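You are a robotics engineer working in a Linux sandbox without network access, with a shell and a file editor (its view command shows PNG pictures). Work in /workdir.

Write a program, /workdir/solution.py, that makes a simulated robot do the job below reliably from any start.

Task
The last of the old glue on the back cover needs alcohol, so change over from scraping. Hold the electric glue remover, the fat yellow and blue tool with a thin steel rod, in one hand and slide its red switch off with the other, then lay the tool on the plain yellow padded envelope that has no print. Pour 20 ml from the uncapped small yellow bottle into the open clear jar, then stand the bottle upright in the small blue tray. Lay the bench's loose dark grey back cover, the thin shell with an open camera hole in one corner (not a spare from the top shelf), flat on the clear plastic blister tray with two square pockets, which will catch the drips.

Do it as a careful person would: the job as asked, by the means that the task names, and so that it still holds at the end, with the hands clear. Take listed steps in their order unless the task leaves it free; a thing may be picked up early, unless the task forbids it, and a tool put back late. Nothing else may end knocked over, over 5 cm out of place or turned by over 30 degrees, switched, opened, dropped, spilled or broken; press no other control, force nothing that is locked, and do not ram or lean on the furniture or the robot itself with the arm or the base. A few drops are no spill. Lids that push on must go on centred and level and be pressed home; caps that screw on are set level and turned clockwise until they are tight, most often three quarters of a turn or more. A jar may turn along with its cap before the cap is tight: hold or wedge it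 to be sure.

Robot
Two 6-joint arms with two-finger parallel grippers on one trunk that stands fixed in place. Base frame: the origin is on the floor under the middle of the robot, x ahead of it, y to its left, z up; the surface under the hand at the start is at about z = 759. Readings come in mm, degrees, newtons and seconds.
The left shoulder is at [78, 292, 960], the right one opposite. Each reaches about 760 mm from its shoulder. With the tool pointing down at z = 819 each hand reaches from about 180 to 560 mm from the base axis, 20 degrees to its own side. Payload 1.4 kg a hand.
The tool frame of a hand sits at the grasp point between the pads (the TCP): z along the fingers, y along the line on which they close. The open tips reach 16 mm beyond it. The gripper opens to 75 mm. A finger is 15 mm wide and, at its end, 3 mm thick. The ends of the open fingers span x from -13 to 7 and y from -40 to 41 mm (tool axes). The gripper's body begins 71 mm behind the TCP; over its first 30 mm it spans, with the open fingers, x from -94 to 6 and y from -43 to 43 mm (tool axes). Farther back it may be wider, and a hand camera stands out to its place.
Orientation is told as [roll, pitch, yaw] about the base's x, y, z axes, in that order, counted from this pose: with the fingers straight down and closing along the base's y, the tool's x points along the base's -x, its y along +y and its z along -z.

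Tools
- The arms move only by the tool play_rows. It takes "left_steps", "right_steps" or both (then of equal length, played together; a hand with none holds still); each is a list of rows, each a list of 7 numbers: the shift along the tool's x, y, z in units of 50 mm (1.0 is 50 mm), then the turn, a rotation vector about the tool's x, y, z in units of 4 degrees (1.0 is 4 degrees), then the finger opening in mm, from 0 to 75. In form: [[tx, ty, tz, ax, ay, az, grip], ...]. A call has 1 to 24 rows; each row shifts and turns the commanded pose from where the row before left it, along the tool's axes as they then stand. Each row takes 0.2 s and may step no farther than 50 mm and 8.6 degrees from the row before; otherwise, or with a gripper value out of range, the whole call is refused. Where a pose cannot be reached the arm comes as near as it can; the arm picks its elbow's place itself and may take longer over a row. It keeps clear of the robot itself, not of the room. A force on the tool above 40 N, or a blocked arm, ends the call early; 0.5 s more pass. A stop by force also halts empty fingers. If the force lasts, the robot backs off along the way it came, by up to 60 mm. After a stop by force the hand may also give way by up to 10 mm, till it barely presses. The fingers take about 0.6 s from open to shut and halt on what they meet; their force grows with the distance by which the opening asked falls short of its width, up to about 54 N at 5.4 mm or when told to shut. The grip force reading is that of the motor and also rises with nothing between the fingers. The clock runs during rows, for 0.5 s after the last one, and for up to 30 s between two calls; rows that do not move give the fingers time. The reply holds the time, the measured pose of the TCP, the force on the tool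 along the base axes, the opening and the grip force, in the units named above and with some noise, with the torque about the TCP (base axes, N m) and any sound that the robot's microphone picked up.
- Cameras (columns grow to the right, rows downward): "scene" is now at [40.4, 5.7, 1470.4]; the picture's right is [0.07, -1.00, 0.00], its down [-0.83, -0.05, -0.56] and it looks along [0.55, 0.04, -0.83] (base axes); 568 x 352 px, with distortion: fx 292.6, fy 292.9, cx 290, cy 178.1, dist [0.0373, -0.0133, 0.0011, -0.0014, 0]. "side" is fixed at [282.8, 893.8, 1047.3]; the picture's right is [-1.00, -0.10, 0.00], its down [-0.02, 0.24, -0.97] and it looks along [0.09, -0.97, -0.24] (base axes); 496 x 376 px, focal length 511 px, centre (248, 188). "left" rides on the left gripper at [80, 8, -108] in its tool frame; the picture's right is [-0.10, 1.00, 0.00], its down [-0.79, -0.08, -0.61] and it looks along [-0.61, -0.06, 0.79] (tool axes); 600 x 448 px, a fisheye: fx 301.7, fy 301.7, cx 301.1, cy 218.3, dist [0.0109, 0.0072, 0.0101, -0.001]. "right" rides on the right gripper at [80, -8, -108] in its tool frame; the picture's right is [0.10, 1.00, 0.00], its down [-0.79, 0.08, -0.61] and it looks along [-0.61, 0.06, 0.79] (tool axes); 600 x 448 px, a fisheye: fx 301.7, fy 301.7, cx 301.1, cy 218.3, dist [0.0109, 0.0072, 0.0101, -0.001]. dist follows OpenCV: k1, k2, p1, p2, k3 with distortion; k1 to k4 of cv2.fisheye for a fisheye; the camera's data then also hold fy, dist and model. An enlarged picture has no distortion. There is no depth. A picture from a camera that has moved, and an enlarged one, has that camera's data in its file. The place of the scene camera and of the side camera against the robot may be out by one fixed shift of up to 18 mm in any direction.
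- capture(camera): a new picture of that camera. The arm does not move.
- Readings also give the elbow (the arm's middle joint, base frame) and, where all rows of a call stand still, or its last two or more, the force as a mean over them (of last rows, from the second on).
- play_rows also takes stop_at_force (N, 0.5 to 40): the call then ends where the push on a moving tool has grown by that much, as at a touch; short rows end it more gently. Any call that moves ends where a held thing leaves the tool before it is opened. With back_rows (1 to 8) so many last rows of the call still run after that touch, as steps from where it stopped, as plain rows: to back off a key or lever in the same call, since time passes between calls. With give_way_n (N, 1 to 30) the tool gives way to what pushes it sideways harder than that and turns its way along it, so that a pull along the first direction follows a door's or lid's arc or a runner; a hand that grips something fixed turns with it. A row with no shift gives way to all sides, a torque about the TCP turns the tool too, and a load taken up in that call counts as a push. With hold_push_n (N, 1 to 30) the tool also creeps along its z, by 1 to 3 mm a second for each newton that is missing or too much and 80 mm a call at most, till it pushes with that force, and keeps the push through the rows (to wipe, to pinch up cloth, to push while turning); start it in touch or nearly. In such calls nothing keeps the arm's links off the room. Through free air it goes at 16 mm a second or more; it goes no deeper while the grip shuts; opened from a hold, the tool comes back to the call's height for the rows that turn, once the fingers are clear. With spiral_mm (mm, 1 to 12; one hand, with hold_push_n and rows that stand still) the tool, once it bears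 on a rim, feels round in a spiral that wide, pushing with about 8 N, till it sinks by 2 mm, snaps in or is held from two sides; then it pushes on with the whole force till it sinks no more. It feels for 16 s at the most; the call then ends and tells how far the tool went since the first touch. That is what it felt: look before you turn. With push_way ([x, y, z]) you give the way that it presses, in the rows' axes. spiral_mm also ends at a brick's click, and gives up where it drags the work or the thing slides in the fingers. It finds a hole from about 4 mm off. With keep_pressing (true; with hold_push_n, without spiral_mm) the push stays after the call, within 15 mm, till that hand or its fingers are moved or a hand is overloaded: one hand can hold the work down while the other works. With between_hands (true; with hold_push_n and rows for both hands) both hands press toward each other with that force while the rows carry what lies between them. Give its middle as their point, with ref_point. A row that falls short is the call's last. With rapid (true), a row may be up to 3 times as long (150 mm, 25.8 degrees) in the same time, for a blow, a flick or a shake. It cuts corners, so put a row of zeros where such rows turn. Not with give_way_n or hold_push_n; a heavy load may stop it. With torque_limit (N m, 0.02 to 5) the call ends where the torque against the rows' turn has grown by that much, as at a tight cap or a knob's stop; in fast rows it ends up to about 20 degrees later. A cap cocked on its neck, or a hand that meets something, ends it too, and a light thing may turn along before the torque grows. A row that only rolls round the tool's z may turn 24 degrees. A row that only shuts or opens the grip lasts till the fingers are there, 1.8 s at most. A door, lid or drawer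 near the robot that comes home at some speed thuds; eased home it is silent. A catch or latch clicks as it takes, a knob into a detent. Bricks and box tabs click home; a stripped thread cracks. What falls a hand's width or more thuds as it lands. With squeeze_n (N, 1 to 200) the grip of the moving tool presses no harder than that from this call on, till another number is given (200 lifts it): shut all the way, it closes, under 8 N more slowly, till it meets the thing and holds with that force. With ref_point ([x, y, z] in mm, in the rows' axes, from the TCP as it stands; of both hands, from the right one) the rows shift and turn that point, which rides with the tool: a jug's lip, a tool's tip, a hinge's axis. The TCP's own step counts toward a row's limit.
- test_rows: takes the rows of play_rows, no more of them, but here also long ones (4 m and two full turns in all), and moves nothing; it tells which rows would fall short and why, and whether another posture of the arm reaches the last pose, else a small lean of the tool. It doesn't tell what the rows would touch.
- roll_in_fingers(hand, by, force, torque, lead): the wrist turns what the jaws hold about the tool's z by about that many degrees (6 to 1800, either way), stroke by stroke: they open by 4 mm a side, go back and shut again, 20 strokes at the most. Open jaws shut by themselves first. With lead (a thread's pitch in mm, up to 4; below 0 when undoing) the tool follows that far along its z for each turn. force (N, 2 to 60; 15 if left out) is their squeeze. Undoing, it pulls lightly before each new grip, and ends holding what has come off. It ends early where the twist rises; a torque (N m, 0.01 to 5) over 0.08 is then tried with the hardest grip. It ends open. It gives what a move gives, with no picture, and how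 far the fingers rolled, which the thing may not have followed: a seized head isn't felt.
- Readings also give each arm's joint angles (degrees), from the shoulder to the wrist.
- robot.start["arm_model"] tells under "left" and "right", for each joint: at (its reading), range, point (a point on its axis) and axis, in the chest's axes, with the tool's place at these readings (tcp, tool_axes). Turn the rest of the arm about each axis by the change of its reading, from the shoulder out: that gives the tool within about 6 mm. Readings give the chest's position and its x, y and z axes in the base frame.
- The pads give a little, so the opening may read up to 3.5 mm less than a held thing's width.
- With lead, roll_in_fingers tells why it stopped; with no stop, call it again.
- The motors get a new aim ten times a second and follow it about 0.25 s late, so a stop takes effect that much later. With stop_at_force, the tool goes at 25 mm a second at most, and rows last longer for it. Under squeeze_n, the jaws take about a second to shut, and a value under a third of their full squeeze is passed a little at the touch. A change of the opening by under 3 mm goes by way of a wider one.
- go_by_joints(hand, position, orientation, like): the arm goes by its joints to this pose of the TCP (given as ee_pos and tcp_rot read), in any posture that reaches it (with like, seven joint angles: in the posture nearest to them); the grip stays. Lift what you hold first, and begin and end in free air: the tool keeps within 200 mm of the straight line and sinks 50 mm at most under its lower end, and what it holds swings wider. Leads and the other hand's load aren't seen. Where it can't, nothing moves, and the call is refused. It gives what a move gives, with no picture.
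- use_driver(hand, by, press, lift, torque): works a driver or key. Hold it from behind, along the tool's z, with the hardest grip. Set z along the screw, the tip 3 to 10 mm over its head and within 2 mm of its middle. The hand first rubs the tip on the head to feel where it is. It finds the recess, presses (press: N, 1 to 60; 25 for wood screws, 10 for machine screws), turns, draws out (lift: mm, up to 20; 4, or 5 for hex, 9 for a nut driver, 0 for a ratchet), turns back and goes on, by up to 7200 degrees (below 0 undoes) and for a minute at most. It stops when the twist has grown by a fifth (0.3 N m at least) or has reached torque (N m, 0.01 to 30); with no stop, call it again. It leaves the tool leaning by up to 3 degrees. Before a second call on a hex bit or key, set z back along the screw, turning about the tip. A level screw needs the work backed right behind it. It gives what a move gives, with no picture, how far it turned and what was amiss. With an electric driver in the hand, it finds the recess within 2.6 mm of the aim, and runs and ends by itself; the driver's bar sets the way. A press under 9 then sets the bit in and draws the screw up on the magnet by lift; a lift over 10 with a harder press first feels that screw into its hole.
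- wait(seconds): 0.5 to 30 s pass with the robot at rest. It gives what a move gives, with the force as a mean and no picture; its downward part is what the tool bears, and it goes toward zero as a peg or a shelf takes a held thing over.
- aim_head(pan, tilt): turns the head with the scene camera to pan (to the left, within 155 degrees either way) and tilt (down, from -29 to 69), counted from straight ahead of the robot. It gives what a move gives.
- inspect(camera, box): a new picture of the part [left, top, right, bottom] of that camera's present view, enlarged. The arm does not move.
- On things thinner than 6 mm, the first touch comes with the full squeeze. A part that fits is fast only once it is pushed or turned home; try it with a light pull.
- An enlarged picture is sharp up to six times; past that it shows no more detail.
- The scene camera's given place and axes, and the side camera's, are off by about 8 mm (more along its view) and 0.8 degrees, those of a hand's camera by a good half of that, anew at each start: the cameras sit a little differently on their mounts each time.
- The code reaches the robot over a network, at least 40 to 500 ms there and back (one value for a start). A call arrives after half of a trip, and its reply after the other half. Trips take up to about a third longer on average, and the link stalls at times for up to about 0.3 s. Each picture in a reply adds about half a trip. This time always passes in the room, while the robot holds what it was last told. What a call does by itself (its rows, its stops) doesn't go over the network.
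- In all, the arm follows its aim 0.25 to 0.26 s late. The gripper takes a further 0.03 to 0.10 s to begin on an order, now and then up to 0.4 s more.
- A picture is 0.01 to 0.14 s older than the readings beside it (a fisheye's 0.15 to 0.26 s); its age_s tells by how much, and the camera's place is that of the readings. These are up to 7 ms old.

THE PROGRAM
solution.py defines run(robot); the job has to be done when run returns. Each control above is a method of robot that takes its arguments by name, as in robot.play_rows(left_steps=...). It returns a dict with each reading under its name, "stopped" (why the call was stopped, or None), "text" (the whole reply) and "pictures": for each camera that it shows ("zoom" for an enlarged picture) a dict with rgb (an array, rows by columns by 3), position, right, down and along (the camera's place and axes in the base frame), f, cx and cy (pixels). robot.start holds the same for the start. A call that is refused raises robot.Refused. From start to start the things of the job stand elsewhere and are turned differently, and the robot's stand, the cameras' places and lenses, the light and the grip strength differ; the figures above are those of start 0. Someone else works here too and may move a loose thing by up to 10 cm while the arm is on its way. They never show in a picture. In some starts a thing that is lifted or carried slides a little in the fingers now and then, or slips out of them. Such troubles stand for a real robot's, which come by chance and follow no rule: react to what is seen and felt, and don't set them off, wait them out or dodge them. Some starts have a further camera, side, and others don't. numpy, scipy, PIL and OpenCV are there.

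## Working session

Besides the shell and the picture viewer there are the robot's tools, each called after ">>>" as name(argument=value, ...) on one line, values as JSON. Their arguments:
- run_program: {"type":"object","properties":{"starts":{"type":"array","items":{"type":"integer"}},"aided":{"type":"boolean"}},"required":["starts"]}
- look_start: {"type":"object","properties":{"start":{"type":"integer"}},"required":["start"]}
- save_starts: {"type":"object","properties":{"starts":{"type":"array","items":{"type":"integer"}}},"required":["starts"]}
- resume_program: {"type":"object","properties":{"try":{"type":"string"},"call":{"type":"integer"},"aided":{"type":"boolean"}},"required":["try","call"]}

Start 0 reads:
t: 0.0
left_ee_pos: [283.8, 174.5, 1032.7]
left_tcp_rot: [-0.5, -0.1, -0.2]
left_contact_force: [-0.6, -0.1, 0.0]
left_moment: [-0.03, 0.0, -0.02]
left_gripper_width: 75.0
left_finger_force: 0.1
left_joint angles: [25.0, 5.9, 0.0, 86.2, 87.5, 89.6, 24.7]
left_elbow: [102.9, 279.3, 1223.0]
right_ee_pos: [397.7, -303.1, 884.8]
right_tcp_rot: [-0.4, -0.2, 0.0]
right_contact_force: [-0.5, -0.2, 0.3]
right_moment: [0.02, -0.01, 0.01]
right_gripper_width: 75.1
right_finger_force: 0.1
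right_joint angles: [-0.3, 26.7, 0.0, 93.4, 59.7, 90.4, -0.3]
right_elbow: [197.9, -300.8, 1193.5]
chest position: [-0.1, -0.2, 959.9]
chest axes: [[1.0, 0.0, 0.0], [0.0, 1.0, 0.0], [0.0, 0.0, 1.0]]
head pan, tilt: [3.8, 56.2]
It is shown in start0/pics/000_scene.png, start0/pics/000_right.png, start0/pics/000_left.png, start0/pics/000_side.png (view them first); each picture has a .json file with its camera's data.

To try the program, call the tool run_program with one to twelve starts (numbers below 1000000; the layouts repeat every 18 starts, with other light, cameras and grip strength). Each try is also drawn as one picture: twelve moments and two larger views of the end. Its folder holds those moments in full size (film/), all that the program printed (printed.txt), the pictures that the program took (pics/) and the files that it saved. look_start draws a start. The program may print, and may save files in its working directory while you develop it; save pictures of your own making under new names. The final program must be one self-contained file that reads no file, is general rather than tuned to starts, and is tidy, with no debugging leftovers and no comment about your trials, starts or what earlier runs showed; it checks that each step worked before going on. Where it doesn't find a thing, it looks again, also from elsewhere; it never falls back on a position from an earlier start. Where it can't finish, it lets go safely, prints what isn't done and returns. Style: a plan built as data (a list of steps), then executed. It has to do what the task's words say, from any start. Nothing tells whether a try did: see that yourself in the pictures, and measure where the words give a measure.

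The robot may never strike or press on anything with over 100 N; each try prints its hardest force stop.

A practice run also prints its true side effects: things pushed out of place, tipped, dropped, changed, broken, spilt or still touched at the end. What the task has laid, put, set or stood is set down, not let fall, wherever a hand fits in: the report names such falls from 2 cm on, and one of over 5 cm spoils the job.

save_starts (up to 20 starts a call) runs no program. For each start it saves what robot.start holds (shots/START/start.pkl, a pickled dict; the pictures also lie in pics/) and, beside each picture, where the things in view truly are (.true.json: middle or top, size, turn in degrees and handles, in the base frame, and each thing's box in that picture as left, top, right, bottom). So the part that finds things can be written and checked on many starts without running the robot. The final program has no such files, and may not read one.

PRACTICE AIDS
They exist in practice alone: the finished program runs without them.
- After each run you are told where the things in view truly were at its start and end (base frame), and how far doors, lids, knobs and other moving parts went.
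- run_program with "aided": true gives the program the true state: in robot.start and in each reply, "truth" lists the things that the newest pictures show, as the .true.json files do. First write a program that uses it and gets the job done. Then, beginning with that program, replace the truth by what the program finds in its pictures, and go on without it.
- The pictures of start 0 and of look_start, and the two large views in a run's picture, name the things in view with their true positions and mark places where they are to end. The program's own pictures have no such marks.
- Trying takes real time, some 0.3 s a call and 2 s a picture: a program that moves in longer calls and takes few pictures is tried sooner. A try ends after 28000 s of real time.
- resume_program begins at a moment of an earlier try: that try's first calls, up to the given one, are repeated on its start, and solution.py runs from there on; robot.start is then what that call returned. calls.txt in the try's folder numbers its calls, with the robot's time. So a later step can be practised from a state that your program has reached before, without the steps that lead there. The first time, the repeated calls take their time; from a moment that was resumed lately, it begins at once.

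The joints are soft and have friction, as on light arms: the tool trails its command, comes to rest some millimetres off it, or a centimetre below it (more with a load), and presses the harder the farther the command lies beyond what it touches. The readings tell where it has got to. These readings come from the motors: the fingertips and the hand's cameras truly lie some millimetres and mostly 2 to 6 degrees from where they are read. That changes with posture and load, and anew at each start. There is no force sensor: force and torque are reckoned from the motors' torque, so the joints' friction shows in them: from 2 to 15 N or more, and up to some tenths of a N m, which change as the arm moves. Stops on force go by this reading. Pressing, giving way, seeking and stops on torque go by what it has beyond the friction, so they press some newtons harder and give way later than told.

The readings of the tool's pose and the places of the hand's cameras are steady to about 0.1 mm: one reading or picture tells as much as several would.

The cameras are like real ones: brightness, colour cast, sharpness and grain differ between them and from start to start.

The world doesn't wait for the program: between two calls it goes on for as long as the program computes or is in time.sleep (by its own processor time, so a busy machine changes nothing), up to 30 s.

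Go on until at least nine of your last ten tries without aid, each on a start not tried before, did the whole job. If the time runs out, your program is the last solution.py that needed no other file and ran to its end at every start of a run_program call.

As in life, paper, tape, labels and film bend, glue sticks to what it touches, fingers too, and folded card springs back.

```bash
cd /workdir; ls -laR . | head -50; nproc; free -g; python3 -c "import cv2,numpy,scipy;print(cv2.__version__,numpy.__version__,scipy.__version__)"; pip list 2>/dev/null; cat start0/pics/*.json
```

```text
.:
total 16
drwxr-xr-x  4 agent agent 4096 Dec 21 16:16 .
drwxr-xr-x 22 root  root  4096 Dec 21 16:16 ..
drwxr-xr-x  2 agent agent 4096 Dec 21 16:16 pics
drwxr-xr-x  3 agent agent 4096 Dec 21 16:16 start0

./pics:
total 8
drwxr-xr-x 2 agent agent 4096 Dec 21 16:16 .
drwxr-xr-x 4 agent agent 4096 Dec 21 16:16 ..

./start0:
total 12
drwxr-xr-x 3 agent agent 4096 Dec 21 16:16 .
drwxr-xr-x 4 agent agent 4096 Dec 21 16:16 ..
drwxr-xr-x 2 agent agent 4096 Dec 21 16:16 pics

./start0/pics:
total 1308
drwxr-xr-x 2 agent agent   4096 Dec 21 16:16 .
drwxr-xr-x 3 agent agent   4096 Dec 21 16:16 ..
-rw-r--r-- 1 agent agent    272 Jan  1  1970 000_left.json
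-rw-r--r-- 1 agent agent 366903 Jan  1  1970 000_left.png
-rw-r--r-- 1 agent agent    271 Jan  1  1970 000_right.json
-rw-r--r-- 1 agent agent 360769 Jan  1  1970 000_right.png
-rw-r--r-- 1 agent agent    272 Jan  1  1970 000_scene.json
-rw-r--r-- 1 agent agent 310534 Jan  1  1970 000_scene.png
-rw-r--r-- 1 agent agent    196 Jan  1  1970 000_side.json
-rw-r--r-- 1 agent agent 268886 Jan  1  1970 000_side.png
2
               total        used        free      shared  buff/cache   available
Mem:               3           0           3           0           0           3
Swap:              0           0           0
4.12.0 2.3.5 1.16.1
{"position": [203.5, 183.0, 1140.3], "right": [0.1021, 0.9947, -0.0094], "down": [0.7846, -0.0746, 0.6154], "along": [0.6116, -0.0702, -0.7881], "f": 301.7, "cx": 301.1, "cy": 218.3, "fy": 301.7, "dist": [0.0109, 0.0072, 0.0101, -0.001], "model": "fisheye", "age_s": 0.16}{"position": [317.2, -310.9, 992.7], "right": [-0.097, 0.9952, -0.0089], "down": [0.7842, 0.0819, 0.6151], "along": [0.6129, 0.0528, -0.7884], "f": 301.7, "cx": 301.1, "cy": 218.3, "fy": 301.7, "dist": [0.0109, 0.0072, 0.0101, -0.001], "model": "fisheye", "age_s": 0.191}{"position": [40.4, 5.7, 1470.4], "right": [0.0657, -0.9978, 0.0], "down": [-0.8296, -0.0546, -0.5557], "along": [0.5545, 0.0365, -0.8314], "f": 292.6, "cx": 290.0, "cy": 178.1, "fy": 292.9, "dist": [0.0373, -0.0133, 0.0011, -0.0014, 0], "model": "radial", "age_s": 0.038}{"position": [282.8, 893.8, 1047.3], "right": [-0.9953, -0.0969, 0.0], "down": [-0.0232, 0.2385, -0.9709], "along": [0.094, -0.9663, -0.2396], "f": 511.3, "cx": 248.0, "cy": 188.0, "age_s": 0.107}
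```

View /workdir/start0/pics/000_scene.png

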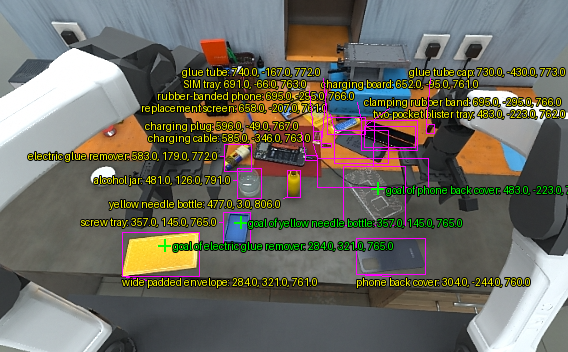

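View /workdir/start0/pics/000_right.png

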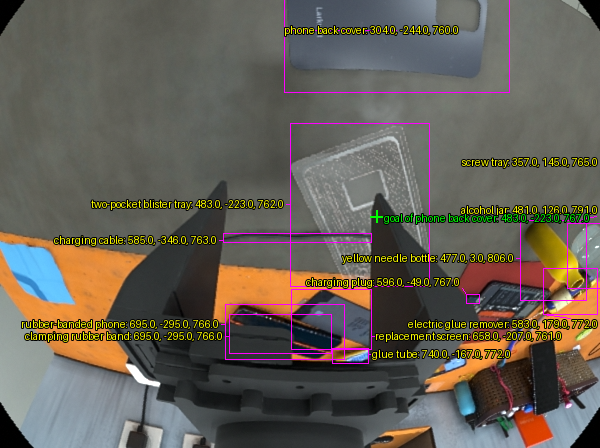

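View /workdir/start0/pics/000_left.png

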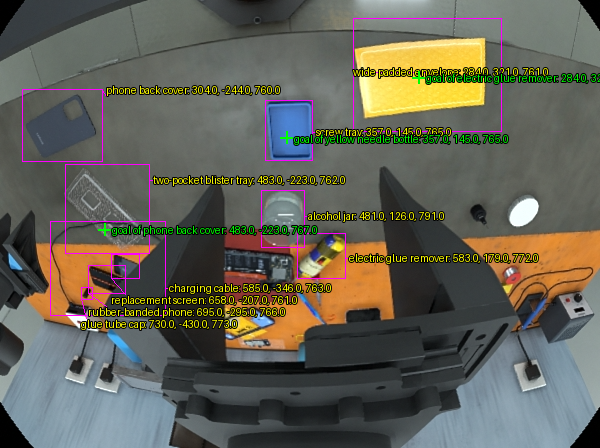

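View /workdir/start0/pics/000_side.png

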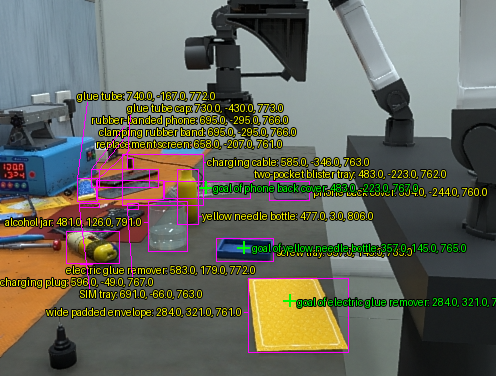

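>>> save_starts(starts=[0,1,2,3,4,5,6,7,8,9,10,11,12,13,14,15,16,17])

```text
shots/0: start.pkl, pics/000_scene.true.json, pics/000_right.true.json, pics/000_left.true.json, pics/000_side.true.json
shots/1: start.pkl, pics/000_scene.true.json, pics/000_right.true.json, pics/000_left.true.json, pics/000_side.true.json
shots/2: start.pkl, pics/000_scene.true.json, pics/000_right.true.json, pics/000_left.true.json, pics/000_side.true.json
shots/3: start.pkl, pics/000_scene.true.json, pics/000_right.true.json, pics/000_left.true.json, pics/000_side.true.json
shots/4: start.pkl, pics/000_scene.true.json, pics/000_right.true.json, pics/000_left.true.json, pics/000_side.true.json
shots/5: start.pkl, pics/000_scene.true.json, pics/000_right.true.json, pics/000_left.true.json, pics/000_side.true.json
shots/6: start.pkl, pics/000_scene.true.json, pics/000_right.true.json, pics/000_left.true.json, pics/000_side.true.json
shots/7: start.pkl, pics/000_scene.true.json, pics/000_right.true.json, pics/000_left.true.json, pics/000_side.true.json
shots/8: start.pkl, pics/000_scene.true.json, pics/000_right.true.json, pics/000_left.true.json, pics/000_side.true.json
shots/9: start.pkl, pics/000_scene.true.json, pics/000_right.true.json, pics/000_left.true.json, pics/000_side.true.json
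shots/10: start.pkl, pics/000_scene.true.json, pics/000_right.true.json, pics/000_left.true.json, pics/000_side.true.json
shots/11: start.pkl, pics/000_scene.true.json, pics/000_right.true.json, pics/000_left.true.json, pics/000_side.true.json
shots/12: start.pkl, pics/000_scene.true.json, pics/000_right.true.json, pics/000_left.true.json, pics/000_side.true.json
shots/13: start.pkl, pics/000_scene.true.json, pics/000_right.true.json, pics/000_left.true.json, pics/000_side.true.json
shots/14: start.pkl, pics/000_scene.true.json, pics/000_right.true.json, pics/000_left.true.json, pics/000_side.true.json
shots/15: start.pkl, pics/000_scene.true.json, pics/000_right.true.json, pics/000_left.true.json, pics/000_side.true.json
shots/16: start.pkl, pics/000_scene.true.json, pics/000_right.true.json, pics/000_left.true.json, pics/000_side.true.json
shots/17: start.pkl, pics/000_scene.true.json, pics/000_right.true.json, pics/000_left.true.json, pics/000_side.true.json
```

```bash
cd /workdir; ls -R shots/0; cat shots/0/pics/000_scene.true.json; python3 -c "
import pickle
s=pickle.load(open('shots/0/start.pkl','rb'))
for k,v in s.items():
    if k=='pictures':
        for c,p in v.items(): print(c,{a:(b if a!='rgb' else b.shape) for a,b in p.items()})
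    else: print(k,v)
"
```

```text
shots/0:
pics
start.pkl

shots/0/pics:
000_left.json
000_left.png
000_left.true.json
000_right.json
000_right.png
000_right.true.json
000_scene.json
000_scene.png
000_scene.true.json
000_side.json
000_side.png
000_side.true.json
{"time_s": 0.0, "things": [{"name": "electric glue remover", "centre": [583.0, 179.0, 772.0], "size": [101.0, 36.0, 25.0], "yaw": -38.0, "tilt": 0, "foot_top_z": [760.0, 785.0], "box": [224, 144, 251, 171]}, {"name": "wide padded envelope", "centre": [284.0, 321.0, 761.0], "size": [92.0, 172.0, 3.0], "yaw": -171.0, "tilt": 0, "foot_top_z": [759.0, 762.0], "box": [122, 232, 199, 276]}, {"name": "yellow needle bottle", "centre": [477.0, 3.0, 806.0], "size": [36.0, 36.0, 95.0], "yaw": 17.0, "tilt": 0, "foot_top_z": [759.0, 854.0], "box": [287, 170, 300, 197]}, {"name": "alcohol jar", "centre": [481.0, 126.0, 791.0], "size": [60.0, 60.0, 64.0], "yaw": -105.0, "tilt": 0, "foot_top_z": [759.0, 823.0], "box": [237, 168, 261, 198]}, {"name": "screw tray", "centre": [357.0, 145.0, 765.0], "size": [80.0, 56.0, 12.0], "yaw": 178.0, "tilt": 0, "foot_top_z": [759.0, 771.0], "box": [223, 212, 250, 244]}, {"name": "phone back cover", "centre": [304.0, -244.0, 760.0], "size": [73.0, 158.0, 2.0], "yaw": 8.0, "tilt": 0, "foot_top_z": [759.0, 761.0], "box": [356, 238, 425, 274]}, {"name": "two-pocket blister tray", "centre": [483.0, -223.0, 762.0], "size": [104.0, 172.0, 4.0], "yaw": -61.0, "tilt": 0, "foot_top_z": [759.0, 764.0], "box": [343, 166, 405, 225]}, {"name": "charging cable", "centre": [585.0, -346.0, 763.0], "corners": [[792.0, -550.0, 772.0], [594.0, -65.0, 767.0], [507.0, -168.0, 767.0], [730.0, -545.0, 762.0]], "top_z": 772.0, "box": [317, 158, 428, 187]}, {"name": "replacement screen", "centre": [658.0, -207.0, 761.0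], "size": [72.0, 165.0, 2.0], "yaw": -29.0, "tilt": 0, "foot_top_z": [760.0, 762.0], "box": [334, 130, 388, 163]}, {"name": "clamping rubber band", "centre": [695.0, -295.0, 766.0], "corners": [[730.0, -221.0, 770.0], [730.0, -221.0, 765.0], [659.0, -369.0, 762.0], [660.0, -369.0, 766.0]], "top_z": 771.0, "box": [364, 126, 415, 147]}, {"name": "rubber-banded phone", "centre": [695.0, -295.0, 766.0], "size": [75.0, 162.0, 8.0], "yaw": -24.0, "tilt": 3, "foot_top_z": [760.0, 772.0], "box": [361, 120, 417, 150]}, {"name": "charging plug", "centre": [596.0, -49.0, 767.0], "size": [11.0, 6.0, 34.0], "yaw": -9.0, "tilt": 90, "foot_top_z": [764.0, 770.0], "box": [305, 155, 317, 160]}, {"name": "charging board", "centre": [652.0, -95.0, 761.0], "size": [30.0, 10.0, 3.0], "yaw": -94.0, "tilt": 0, "foot_top_z": [760.0, 763.0], "box": [321, 143, 331, 147]}, {"name": "glue tube cap", "centre": [730.0, -430.0, 773.0], "size": [15.0, 14.0, 26.0], "yaw": -90.0, "tilt": 0, "foot_top_z": [760.0, 786.0], "box": [426, 124, 434, 133]}, {"name": "glue tube", "centre": [740.0, -167.0, 772.0], "size": [128.0, 41.0, 24.0], "yaw": -66.0, "tilt": 8, "foot_top_z": [756.0, 789.0], "box": [327, 117, 365, 134]}, {"name": "SIM tray", "centre": [691.0, -66.0, 763.0], "size": [17.0, 38.0, 2.0], "yaw": -103.0, "tilt": 0, "foot_top_z": [762.0, 764.0], "box": [313, 131, 321, 140]}]}stopped None
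text t: 0.0
left_ee_pos: [283.8, 174.5, 1032.7]
left_tcp_rot: [-0.5, -0.1, -0.2]
left_contact_force: [-0.6, -0.1, 0.0]
left_moment: [-0.03, 0.0, -0.02]
left_gripper_width: 75.0
left_finger_force: 0.1
left_joint angles: [25.0, 5.9, 0.0, 86.2, 87.5, 89.6, 24.7]
left_elbow: [102.9, 279.3, 1223.0]
right_ee_pos: [397.7, -303.1, 884.8]
right_tcp_rot: [-0.4, -0.2, 0.0]
right_contact_force: [-0.5, -0.2, 0.3]
right_moment: [0.02, -0.01, 0.01]
right_gripper_width: 75.1
right_finger_force: 0.1
right_joint angles: [-0.3, 26.7, 0.0, 93.4, 59.7, 90.4, -0.3]
right_elbow: [197.9, -300.8, 1193.5]
chest position: [-0.1, -0.2, 959.9]
chest axes: [[1.0, 0.0, 0.0], [0.0, 1.0, 0.0], [0.0, 0.0, 1.0]]
head pan, tilt: [3.8, 56.2]
t 0.0
left_ee_pos [283.8, 174.5, 1032.7]
left_tcp_rot [-0.5, -0.1, -0.2]
left_contact_force [-0.6, -0.1, 0.0]
left_moment [-0.03, 0.0, -0.02]
left_gripper_width 75.0
left_finger_force 0.1
left_joint angles [25.0, 5.9, 0.0, 86.2, 87.5, 89.6, 24.7]
left_elbow [102.9, 279.3, 1223.0]
right_ee_pos [397.7, -303.1, 884.8]
right_tcp_rot [-0.4, -0.2, 0.0]
right_contact_force [-0.5, -0.2, 0.3]
right_moment [0.02, -0.01, 0.01]
right_gripper_width 75.1
right_finger_force 0.1
right_joint angles [-0.3, 26.7, 0.0, 93.4, 59.7, 90.4, -0.3]
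right_elbow [197.9, -300.8, 1193.5]
chest position [-0.1, -0.2, 959.9]
chest axes [[1.0, 0.0, 0.0], [0.0, 1.0, 0.0], [0.0, 0.0, 1.0]]
head pan, tilt [3.8, 56.2]
scene {'position': array([  40.4,    5.7, 1470.4]), 'right': array([ 0.0657, -0.9978,  0.    ]), 'down': array([-0.8296, -0.0546, -0.5557]), 'along': array([ 0.5545,  0.0365, -0.8314]), 'f': 292.6, 'cx': 290.0, 'cy': 178.1, 'fy': 292.9, 'dist': array([ 0.0373, -0.0133,  0.0011, -0.0014,  0.    ]), 'model': 'radial', 'age_s': 0.038, 'rgb': (352, 568, 3)}
right {'position': array([ 317.2, -310.9,  992.7]), 'right': array([-0.097 ,  0.9952, -0.0089]), 'down': array([0.7842, 0.0819, 0.6151]), 'along': array([ 0.6129,  0.0528, -0.7884]), 'f': 301.7, 'cx': 301.1, 'cy': 218.3, 'fy': 301.7, 'dist': array([ 0.0109,  0.0072,  0.0101, -0.001 ]), 'model': 'fisheye', 'age_s': 0.191, 'rgb': (448, 600, 3)}
left {'position': array([ 203.5,  183. , 1140.3]), 'right': array([ 0.1021,  0.9947, -0.0094]), 'down': array([ 0.7846, -0.0746,  0.6154]), 'along': array([ 0.6116, -0.0702, -0.7881]), 'f': 301.7, 'cx': 301.1, 'cy': 218.3, 'fy': 301.7, 'dist': array([ 0.0109,  0.0072,  0.0101, -0.001 ]), 'model': 'fisheye', 'age_s': 0.16, 'rgb': (448, 600, 3)}
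side {'position': array([ 282.8,  893.8, 1047.3]), 'right': array([-0.9953, -0.0969,  0.    ]), 'down': array([-0.0232,  0.2385, -0.9709]), 'along': array([ 0.094 , -0.9663, -0.2396]), 'f': 511.3, 'cx': 248.0, 'cy': 188.0, 'age_s': 0.107, 'rgb': (376, 496, 3)}
arm_model {'left': {'at': [24.95, 5.94, 0.0, 86.22, 87.51, 89.64, 24.73], 'range': [[-148.0, 173.0], [-88.0, 118.0], [0.0, 0.0], [2.0, 175.0], [-88.0, 88.0], [2.0, 178.0], [-118.0, 118.0]], 'point': [[60.0, 300.0, -40.9], [78.1, 291.5, 0.0], [78.1, 291.5, 0.0], [102.9, 280.0, 262.6], [326.9, 175.8, 313.3], [363.1, 158.9, 239.5], [327.4, 175.3, 204.0]], 'axis': [[0.0, 0.0, -1.0], [0.4219, 0.9066, 0.0], [0.0, 0.0, 0.0], [0.4219, 0.9066, 0.0], [0.4219, 0.9066, 0.0], [0.9066, -0.4219, 0.0056], [-0.0024, 0.0081, 1.0]], 'slides': [False, False, False, False, False, False, False], 'tcp': [283.7, 174.4, 72.9], 'tool_axes': [[-1.0, 0.004, -0.0025], [0.004, 1.0, -0.0081], [0.0024, -0.0081, -1.0]]}, 'right': {'at': [-0.3, 26.7, 0.0, 93.36, 59.71, 90.38, -0.31], 'range': [[-148.0, 173.0], [-88.0, 118.0], [0.0, 0.0], [2.0, 175.0], [-88.0, 88.0], [2.0, 178.0], [-118.0, 118.0]], 'point': [[60.0, -300.0, -40.9], [80.0, -300.1, 0.0], [80.0, -300.1, 0.0], [198.6, -300.7, 235.9], [440.7, -302.0, 165.1], [480.5, -302.2, 91.2], [441.1, -302.3, 55.8]], 'axis': [[0.0, 0.0, 1.0], [0.0053, 1.0, 0.0], [0.0, 0.0, 0.0], [0.0053, 1.0, 0.0], [0.0053, 1.0, 0.0], [-1.0, 0.0053, -0.004], [0.0039, -0.0067, -1.0]], 'slides': [False, False, False, False, False, False, False], 'tcp': [397.7, -303.1, -75.4], 'tool_axes': [[-1.0, -0.0002, -0.0039], [-0.0002, 1.0, -0.0067], [0.0039, -0.0067, -1.0]]}}
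```

```bash
cd /workdir; cat > tl.py <<'E'
import json,glob,pickle
names=["electric glue remover","wide padded envelope","yellow needle bottle","alcohol jar","screw tray","phone back cover","two-pocket blister tray"]
import sys
alln=set()
for s in range(18):
    T={}
    for f in glob.glob(f'shots/{s}/pics/*.true.json'):
        for t in json.load(open(f))['things']: T[t['name']]=t; alln.add(t['name'])
    st=pickle.load(open(f'shots/{s}/start.pkl','rb'))
    print(s,st['left_ee_pos'],st['right_ee_pos'],st['chest position'],st['head pan, tilt'],list(st['pictures']))
    for n in names:
        t=T.get(n)
        print('   ',n,t and (t['centre'],t['size'],t['yaw'],t['foot_top_z'],{k:v for k,v in t.items() if k not in ('name','centre','size','yaw','tilt','foot_top_z','box')}))
print(alln)
E
python3 tl.py
python3 -c "
import cv2,numpy as np
for g in range(3):
    ims=[cv2.resize(cv2.imread(f'shots/{s}/pics/000_scene.png'),None,fx=1.5,fy=1.5,interpolation=cv2.INTER_CUBIC) for s in range(g*6,g*6+6)]
    h=max(i.shape[0] for i in ims);w=max(i.shape[1] for i in ims)
    ims=[cv2.copyMakeBorder(i,0,h-i.shape[0],0,w-i.shape[1],0) for i in ims]
    cv2.imwrite(f'/tmp/m{g}.png',np.vstack([np.hstack(ims[i:i+2]) for i in (0,2,4)]))
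"
```

```text
0 [283.8, 174.5, 1032.7] [397.7, -303.1, 884.8] [-0.1, -0.2, 959.9] [3.8, 56.2] ['scene', 'right', 'left', 'side']
    electric glue remover ([583.0, 179.0, 772.0], [101.0, 36.0, 25.0], -38.0, [760.0, 785.0], {})
    wide padded envelope ([284.0, 321.0, 761.0], [92.0, 172.0, 3.0], -171.0, [759.0, 762.0], {})
    yellow needle bottle ([477.0, 3.0, 806.0], [36.0, 36.0, 95.0], 17.0, [759.0, 854.0], {})
    alcohol jar ([481.0, 126.0, 791.0], [60.0, 60.0, 64.0], -105.0, [759.0, 823.0], {})
    screw tray ([357.0, 145.0, 765.0], [80.0, 56.0, 12.0], 178.0, [759.0, 771.0], {})
    phone back cover ([304.0, -244.0, 760.0], [73.0, 158.0, 2.0], 8.0, [759.0, 761.0], {})
    two-pocket blister tray ([483.0, -223.0, 762.0], [104.0, 172.0, 4.0], -61.0, [759.0, 764.0], {})
1 [238.4, 131.8, 1034.2] [397.9, -300.7, 884.7] [0.1, 0.1, 960.0] [16.5, 52.3] ['scene', 'right', 'left', 'side']
    electric glue remover ([583.0, 179.0, 772.0], [101.0, 36.0, 25.0], -38.0, [760.0, 785.0], {})
    wide padded envelope ([316.0, 384.0, 761.0], [92.0, 172.0, 3.0], -53.0, [759.0, 762.0], {})
    yellow needle bottle ([440.0, -11.0, 806.0], [36.0, 36.0, 95.0], -85.0, [759.0, 854.0], {})
    alcohol jar ([401.0, 152.0, 791.0], [60.0, 60.0, 64.0], 131.0, [759.0, 823.0], {})
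    screw tray ([329.0, -92.0, 765.0], [80.0, 56.0, 12.0], 154.0, [759.0, 771.0], {})
    phone back cover ([406.0, -294.0, 760.0], [73.0, 158.0, 2.0], -77.0, [759.0, 761.0], {})
    two-pocket blister tray ([476.0, -149.0, 762.0], [104.0, 172.0, 4.0], 100.0, [759.0, 764.0], {})
2 [237.3, 132.2, 1034.3] [396.9, -300.9, 884.3] [0.0, 0.0, 960.0] [-9.5, 55.7] ['scene', 'right', 'left', 'side']
    electric glue remover ([583.0, 179.0, 772.0], [101.0, 36.0, 25.0], -38.0, [760.0, 785.0], {})
    wide padded envelope ([360.0, 312.0, 761.0], [92.0, 172.0, 3.0], -32.0, [759.0, 762.0], {})
    yellow needle bottle ([357.0, -78.0, 806.0], [36.0, 36.0, 95.0], -57.0, [759.0, 854.0], {})
    alcohol jar ([413.0, 49.0, 791.0], [60.0, 60.0, 64.0], -117.0, [759.0, 823.0], {})
    screw tray ([277.0, 31.0, 765.0], [80.0, 56.0, 12.0], 13.0, [759.0, 771.0], {})
    phone back cover ([305.0, -244.0, 760.0], [73.0, 158.0, 2.0], -28.0, [759.0, 761.0], {})
    two-pocket blister tray ([451.0, -220.0, 761.0], [104.0, 172.0, 4.0], 178.0, [759.0, 763.0], {})
3 [272.0, 194.1, 1033.6] [397.6, -302.3, 884.6] [0.1, 0.1, 959.9] [4.8, 60.5] ['scene', 'right', 'left', 'side']
    electric glue remover ([583.0, 179.0, 772.0], [101.0, 36.0, 25.0], -38.0, [760.0, 785.0], {})
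    wide padded envelope ([347.0, 313.0, 761.0], [92.0, 172.0, 3.0], 78.0, [759.0, 762.0], {})
    yellow needle bottle ([428.0, -133.0, 806.0], [36.0, 36.0, 95.0], 128.0, [759.0, 854.0], {})
    alcohol jar ([360.0, 147.0, 791.0], [60.0, 60.0, 64.0], 82.0, [759.0, 823.0], {})
    screw tray ([389.0, 3.0, 765.0], [80.0, 56.0, 12.0], -169.0, [759.0, 771.0], {})
    phone back cover ([303.0, -103.0, 760.0], [73.0, 158.0, 2.0], 72.0, [759.0, 761.0], {})
    two-pocket blister tray ([478.0, -288.0, 761.0], [104.0, 172.0, 4.0], -91.0, [759.0, 763.0], {})
4 [245.9, 477.4, 1030.0] [396.0, -299.8, 884.3] [-0.1, 0.1, 960.0] [8.9, 56.9] ['scene', 'right', 'left', 'side']
    electric glue remover ([633.0, 179.0, 772.0], [101.0, 36.0, 25.0], -38.0, [760.0, 785.0], {})
    wide padded envelope ([422.0, 328.0, 761.0], [92.0, 172.0, 3.0], 32.0, [759.0, 762.0], {})
    yellow needle bottle ([393.0, -68.0, 806.0], [36.0, 36.0, 95.0], -110.0, [759.0, 854.0], {})
    alcohol jar ([468.0, -18.0, 791.0], [60.0, 60.0, 64.0], -171.0, [759.0, 823.0], {})
    screw tray ([378.0, 109.0, 765.0], [80.0, 56.0, 12.0], 53.0, [759.0, 771.0], {})
    phone back cover ([323.0, -272.0, 760.0], [73.0, 158.0, 2.0], 14.0, [759.0, 761.0], {})
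    two-pocket blister tray ([510.0, -218.0, 761.0], [104.0, 172.0, 4.0], 37.0, [759.0, 763.0], {})
5 [249.7, 474.2, 1031.0] [398.8, -300.2, 884.8] [0.2, -0.1, 960.0] [7.9, 62.1] ['scene', 'right', 'left', 'side']
    electric glue remover ([533.0, 179.0, 772.0], [101.0, 36.0, 25.0], -38.0, [760.0, 785.0], {})
    wide padded envelope ([410.0, 338.0, 761.0], [92.0, 172.0, 3.0], -59.0, [759.0, 762.0], {})
    yellow needle bottle ([325.0, -120.0, 806.0], [36.0, 36.0, 95.0], -22.0, [759.0, 854.0], {})
    alcohol jar ([389.0, -3.0, 791.0], [60.0, 60.0, 64.0], 6.0, [759.0, 823.0], {})
    screw tray ([281.0, 7.0, 765.0], [80.0, 56.0, 12.0], 104.0, [759.0, 771.0], {})
    phone back cover ([256.0, -235.0, 760.0], [73.0, 158.0, 2.0], 169.0, [759.0, 761.0], {})
    two-pocket blister tray ([400.0, -277.0, 761.0], [104.0, 172.0, 4.0], 168.0, [759.0, 763.0], {})
6 [206.0, 506.7, 1032.8] [397.8, -296.9, 884.7] [-0.1, 0.0, 960.0] [22.5, 68.8] ['scene', 'right', 'left', 'side']
    electric glue remover ([533.0, 229.0, 772.0], [101.0, 36.0, 25.0], -38.0, [760.0, 785.0], {})
    wide padded envelope ([271.0, 395.0, 761.0], [92.0, 172.0, 3.0], 140.0, [759.0, 762.0], {})
    yellow needle bottle ([411.0, 56.0, 806.0], [36.0, 36.0, 95.0], -106.0, [759.0, 854.0], {})
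    alcohol jar ([381.0, 168.0, 791.0], [60.0, 60.0, 64.0], -165.0, [759.0, 823.0], {})
    screw tray ([276.0, 153.0, 765.0], [80.0, 56.0, 12.0], 55.0, [759.0, 771.0], {})
    phone back cover ([264.0, -231.0, 760.0], [73.0, 158.0, 2.0], -29.0, [759.0, 761.0], {})
    two-pocket blister tray ([405.0, -169.0, 763.0], [104.0, 172.0, 4.0], 166.0, [759.0, 767.0], {})
7 [268.2, 198.1, 1034.0] [398.0, -300.6, 884.8] [0.1, 0.0, 959.9] [7.4, 58.1] ['scene', 'right', 'left', 'side']
    electric glue remover ([633.0, 229.0, 772.0], [101.0, 36.0, 25.0], -38.0, [760.0, 785.0], {})
    wide padded envelope ([422.0, 407.0, 761.0], [92.0, 172.0, 3.0], -51.0, [759.0, 762.0], {})
    yellow needle bottle ([352.0, 24.0, 806.0], [36.0, 36.0, 95.0], -68.0, [759.0, 854.0], {})
    alcohol jar ([516.0, 210.0, 791.0], [60.0, 60.0, 64.0], -64.0, [759.0, 823.0], {})
    screw tray ([362.0, 143.0, 765.0], [80.0, 56.0, 12.0], 140.0, [759.0, 771.0], {})
    phone back cover ([350.0, -132.0, 760.0], [73.0, 158.0, 2.0], -75.0, [759.0, 761.0], {})
    two-pocket blister tray ([503.0, -211.0, 761.0], [104.0, 172.0, 4.0], -8.0, [759.0, 763.0], {})
8 [236.3, 139.3, 1033.3] [397.7, -299.7, 884.4] [0.1, 0.0, 960.0] [19.8, 65.3] ['scene', 'right', 'left', 'side']
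    electric glue remover ([583.0, 179.0, 772.0], [101.0, 36.0, 25.0], -38.0, [760.0, 785.0], {})
    wide padded envelope ([354.0, 385.0, 761.0], [92.0, 172.0, 3.0], -150.0, [759.0, 762.0], {})
    yellow needle bottle ([437.0, 86.0, 806.0], [36.0, 36.0, 95.0], -18.0, [759.0, 854.0], {})
    alcohol jar ([369.0, 188.0, 791.0], [60.0, 60.0, 64.0], -173.0, [759.0, 823.0], {})
    screw tray ([356.0, 6.0, 765.0], [80.0, 56.0, 12.0], -161.0, [759.0, 771.0], {})
    phone back cover ([284.0, -211.0, 760.0], [73.0, 158.0, 2.0], 27.0, [759.0, 761.0], {})
    two-pocket blister tray ([445.0, -180.0, 761.0], [104.0, 172.0, 4.0], 176.0, [759.0, 763.0], {})
9 [269.5, 452.5, 1032.6] [236.5, -137.8, 1033.5] [0.1, -0.0, 960.0] [-7.7, 47.3] ['scene', 'right', 'left', 'side']
    electric glue remover ([683.0, 78.0, 772.0], [101.0, 36.0, 25.0], -38.0, [760.0, 785.0], {})
    wide padded envelope ([460.0, 213.0, 761.0], [92.0, 172.0, 3.0], -100.0, [759.0, 762.0], {})
    yellow needle bottle ([502.0, -18.0, 806.0], [36.0, 36.0, 95.0], 50.0, [759.0, 854.0], {})
    alcohol jar ([445.0, 62.0, 791.0], [60.0, 60.0, 64.0], 2.0, [759.0, 823.0], {})
    screw tray ([408.0, -36.0, 765.0], [80.0, 56.0, 12.0], -106.0, [759.0, 771.0], {})
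    phone back cover ([414.0, -352.0, 760.0], [73.0, 158.0, 2.0], -43.0, [759.0, 761.0], {})
    two-pocket blister tray ([579.0, -328.0, 761.0], [104.0, 172.0, 4.0], -6.0, [759.0, 763.0], {})
10 [222.0, 491.2, 1033.2] [398.1, -297.5, 884.9] [-0.1, 0.1, 959.9] [11.9, 53.4] ['scene', 'right', 'left', 'side']
    electric glue remover ([633.0, 229.0, 772.0], [101.0, 36.0, 25.0], -38.0, [760.0, 785.0], {})
    wide padded envelope ([378.0, 383.0, 761.0], [92.0, 172.0, 3.0], 148.0, [759.0, 762.0], {})
    yellow needle bottle ([446.0, 2.0, 806.0], [36.0, 36.0, 95.0], 49.0, [759.0, 854.0], {})
    alcohol jar ([502.0, 106.0, 791.0], [60.0, 60.0, 64.0], 121.0, [759.0, 823.0], {})
    screw tray ([380.0, 176.0, 765.0], [80.0, 56.0, 12.0], 159.0, [759.0, 771.0], {})
    phone back cover ([344.0, -234.0, 760.0], [73.0, 158.0, 2.0], 14.0, [759.0, 761.0], {})
    two-pocket blister tray ([486.0, -251.0, 761.0], [104.0, 172.0, 4.0], -172.0, [759.0, 763.0], {})
11 [238.8, 484.4, 1030.2] [397.0, -299.9, 884.2] [0.0, -0.1, 960.0] [12.4, 60.2] ['scene', 'right', 'left', 'side']
    electric glue remover ([533.0, 179.0, 772.0], [101.0, 36.0, 25.0], -38.0, [760.0, 785.0], {})
    wide padded envelope ([317.0, 347.0, 761.0], [92.0, 172.0, 3.0], -63.0, [759.0, 762.0], {})
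    yellow needle bottle ([362.0, 11.0, 806.0], [36.0, 36.0, 95.0], -30.0, [759.0, 854.0], {})
    alcohol jar ([326.0, 113.0, 791.0], [60.0, 60.0, 64.0], 67.0, [759.0, 823.0], {})
    screw tray ([263.0, -18.0, 765.0], [80.0, 56.0, 12.0], 91.0, [759.0, 771.0], {})
    phone back cover ([230.0, -274.0, 760.0], [73.0, 158.0, 2.0], 7.0, [759.0, 761.0], {})
    two-pocket blister tray ([403.0, -266.0, 761.0], [104.0, 172.0, 4.0], -8.0, [759.0, 763.0], {})
12 [244.8, 471.6, 1031.5] [397.0, -302.9, 884.6] [-0.1, -0.0, 960.0] [-0.7, 62.1] ['scene', 'right', 'left', 'side']
    electric glue remover ([633.0, 179.0, 772.0], [101.0, 36.0, 25.0], -38.0, [760.0, 785.0], {})
    wide padded envelope ([359.0, 306.0, 761.0], [92.0, 172.0, 3.0], 158.0, [759.0, 762.0], {})
    yellow needle bottle ([417.0, -98.0, 806.0], [36.0, 36.0, 95.0], -81.0, [759.0, 854.0], {})
    alcohol jar ([462.0, 87.0, 791.0], [60.0, 60.0, 64.0], 127.0, [759.0, 823.0], {})
    screw tray ([362.0, 70.0, 765.0], [80.0, 56.0, 12.0], 125.0, [759.0, 771.0], {})
    phone back cover ([336.0, -330.0, 760.0], [73.0, 158.0, 2.0], 157.0, [759.0, 761.0], {})
    two-pocket blister tray ([511.0, -265.0, 761.0], [104.0, 172.0, 4.0], 176.0, [759.0, 763.0], {})
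13 [299.6, 255.5, 1033.2] [398.9, -303.6, 884.4] [0.1, 0.0, 960.0] [-4.5, 68.5] ['scene', 'right', 'left', 'side']
    electric glue remover ([583.0, 229.0, 772.0], [101.0, 36.0, 25.0], -38.0, [760.0, 785.0], {})
    wide padded envelope ([318.0, 362.0, 761.0], [92.0, 172.0, 3.0], 176.0, [759.0, 762.0], {})
    yellow needle bottle ([400.0, -7.0, 806.0], [36.0, 36.0, 95.0], 149.0, [759.0, 854.0], {})
    alcohol jar ([477.0, 115.0, 791.0], [60.0, 60.0, 64.0], 137.0, [759.0, 823.0], {})
    screw tray ([271.0, 155.0, 765.0], [80.0, 56.0, 12.0], -2.0, [759.0, 771.0], {})
    phone back cover ([298.0, -119.0, 760.0], [73.0, 158.0, 2.0], 103.0, [759.0, 761.0], {})
    two-pocket blister tray ([470.0, -223.0, 761.0], [104.0, 172.0, 4.0], -159.0, [759.0, 763.0], {})
14 [271.3, 192.9, 1033.7] [399.2, -302.9, 884.5] [-0.0, -0.0, 960.0] [21.0, 66.3] ['scene', 'right', 'left', 'side']
    electric glue remover ([633.0, 229.0, 772.0], [101.0, 36.0, 25.0], -38.0, [760.0, 785.0], {})
    wide padded envelope ([364.0, 382.0, 761.0], [92.0, 172.0, 3.0], -28.0, [759.0, 762.0], {})
    yellow needle bottle ([455.0, 105.0, 806.0], [36.0, 36.0, 95.0], -163.0, [759.0, 854.0], {})
    alcohol jar ([517.0, 227.0, 791.0], [60.0, 60.0, 64.0], 53.0, [759.0, 823.0], {})
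    screw tray ([398.0, 26.0, 765.0], [80.0, 56.0, 12.0], -15.0, [759.0, 771.0], {})
    phone back cover ([350.0, -196.0, 760.0], [73.0, 158.0, 2.0], -17.0, [759.0, 761.0], {})
    two-pocket blister tray ([531.0, -205.0, 762.0], [104.0, 172.0, 4.0], 65.0, [759.0, 764.0], {})
15 [247.9, 475.8, 1030.9] [397.2, -299.6, 884.6] [-0.2, -0.0, 960.1] [13.9, 67.2] ['scene', 'right', 'left', 'side']
    electric glue remover ([583.0, 179.0, 772.0], [101.0, 36.0, 25.0], -38.0, [760.0, 785.0], {})
    wide padded envelope ([402.0, 332.0, 761.0], [92.0, 172.0, 3.0], 80.0, [759.0, 762.0], {})
    yellow needle bottle ([412.0, -51.0, 806.0], [36.0, 36.0, 95.0], 84.0, [759.0, 854.0], {})
    alcohol jar ([381.0, 30.0, 791.0], [60.0, 60.0, 64.0], -22.0, [759.0, 823.0], {})
    screw tray ([333.0, -65.0, 765.0], [80.0, 56.0, 12.0], 10.0, [759.0, 771.0], {})
    phone back cover ([323.0, -265.0, 760.0], [73.0, 158.0, 2.0], -31.0, [759.0, 761.0], {})
    two-pocket blister tray ([470.0, -180.0, 761.0], [104.0, 172.0, 4.0], -161.0, [759.0, 763.0], {})
16 [273.8, 192.1, 1033.6] [397.5, -300.0, 884.6] [-0.1, -0.1, 959.9] [-5.4, 68.8] ['scene', 'right', 'left', 'side']
    electric glue remover ([583.0, 179.0, 772.0], [101.0, 36.0, 25.0], -38.0, [760.0, 785.0], {})
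    wide padded envelope ([448.0, 305.0, 761.0], [92.0, 172.0, 3.0], 2.0, [759.0, 762.0], {})
    yellow needle bottle ([440.0, -16.0, 806.0], [36.0, 36.0, 95.0], 112.0, [759.0, 854.0], {})
    alcohol jar ([408.0, 128.0, 791.0], [60.0, 60.0, 64.0], -172.0, [759.0, 823.0], {})
    screw tray ([273.0, -30.0, 765.0], [80.0, 56.0, 12.0], -148.0, [759.0, 771.0], {})
    phone back cover ([295.0, -181.0, 760.0], [73.0, 158.0, 2.0], -19.0, [759.0, 761.0], {})
    two-pocket blister tray ([435.0, -286.0, 761.0], [104.0, 172.0, 4.0], -1.0, [759.0, 763.0], {})
17 [394.4, 300.2, 888.5] [396.8, -300.0, 884.4] [0.1, -0.1, 960.0] [-20.2, 68.8] ['scene', 'right', 'left', 'side']
    electric glue remover ([583.0, 179.0, 772.0], [101.0, 36.0, 25.0], -38.0, [760.0, 785.0], {})
    wide padded envelope ([393.0, 240.0, 761.0], [92.0, 172.0, 3.0], 178.0, [759.0, 762.0], {})
    yellow needle bottle ([394.0, -47.0, 806.0], [36.0, 36.0, 95.0], 77.0, [759.0, 854.0], {})
    alcohol jar ([410.0, 73.0, 791.0], [60.0, 60.0, 64.0], -19.0, [759.0, 823.0], {})
    screw tray ([266.0, -105.0, 765.0], [80.0, 56.0, 12.0], -82.0, [759.0, 771.0], {})
    phone back cover ([301.0, -302.0, 760.0], [73.0, 158.0, 2.0], 2.0, [759.0, 761.0], {})
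    two-pocket blister tray ([453.0, -198.0, 761.0], [104.0, 172.0, 4.0], -177.0, [759.0, 763.0], {})
{'rubber-banded phone', 'glue remover switch', 'yellow needle bottle', 'replacement screen', 'red silicone mat', 'green screwdriver', 'wide padded envelope', 'glue remover rod', 'electric glue remover', 'screwdriver swivel', 'charging board', 'two-pocket blister tray', 'glue tube', 'clamping rubber band', 'screw tray', 'needle cap', 'charging plug', 'SIM tray', 'glue tube cap', 'charging cable', 'phone back cover', 'jar lid', 'alcohol jar'}
```

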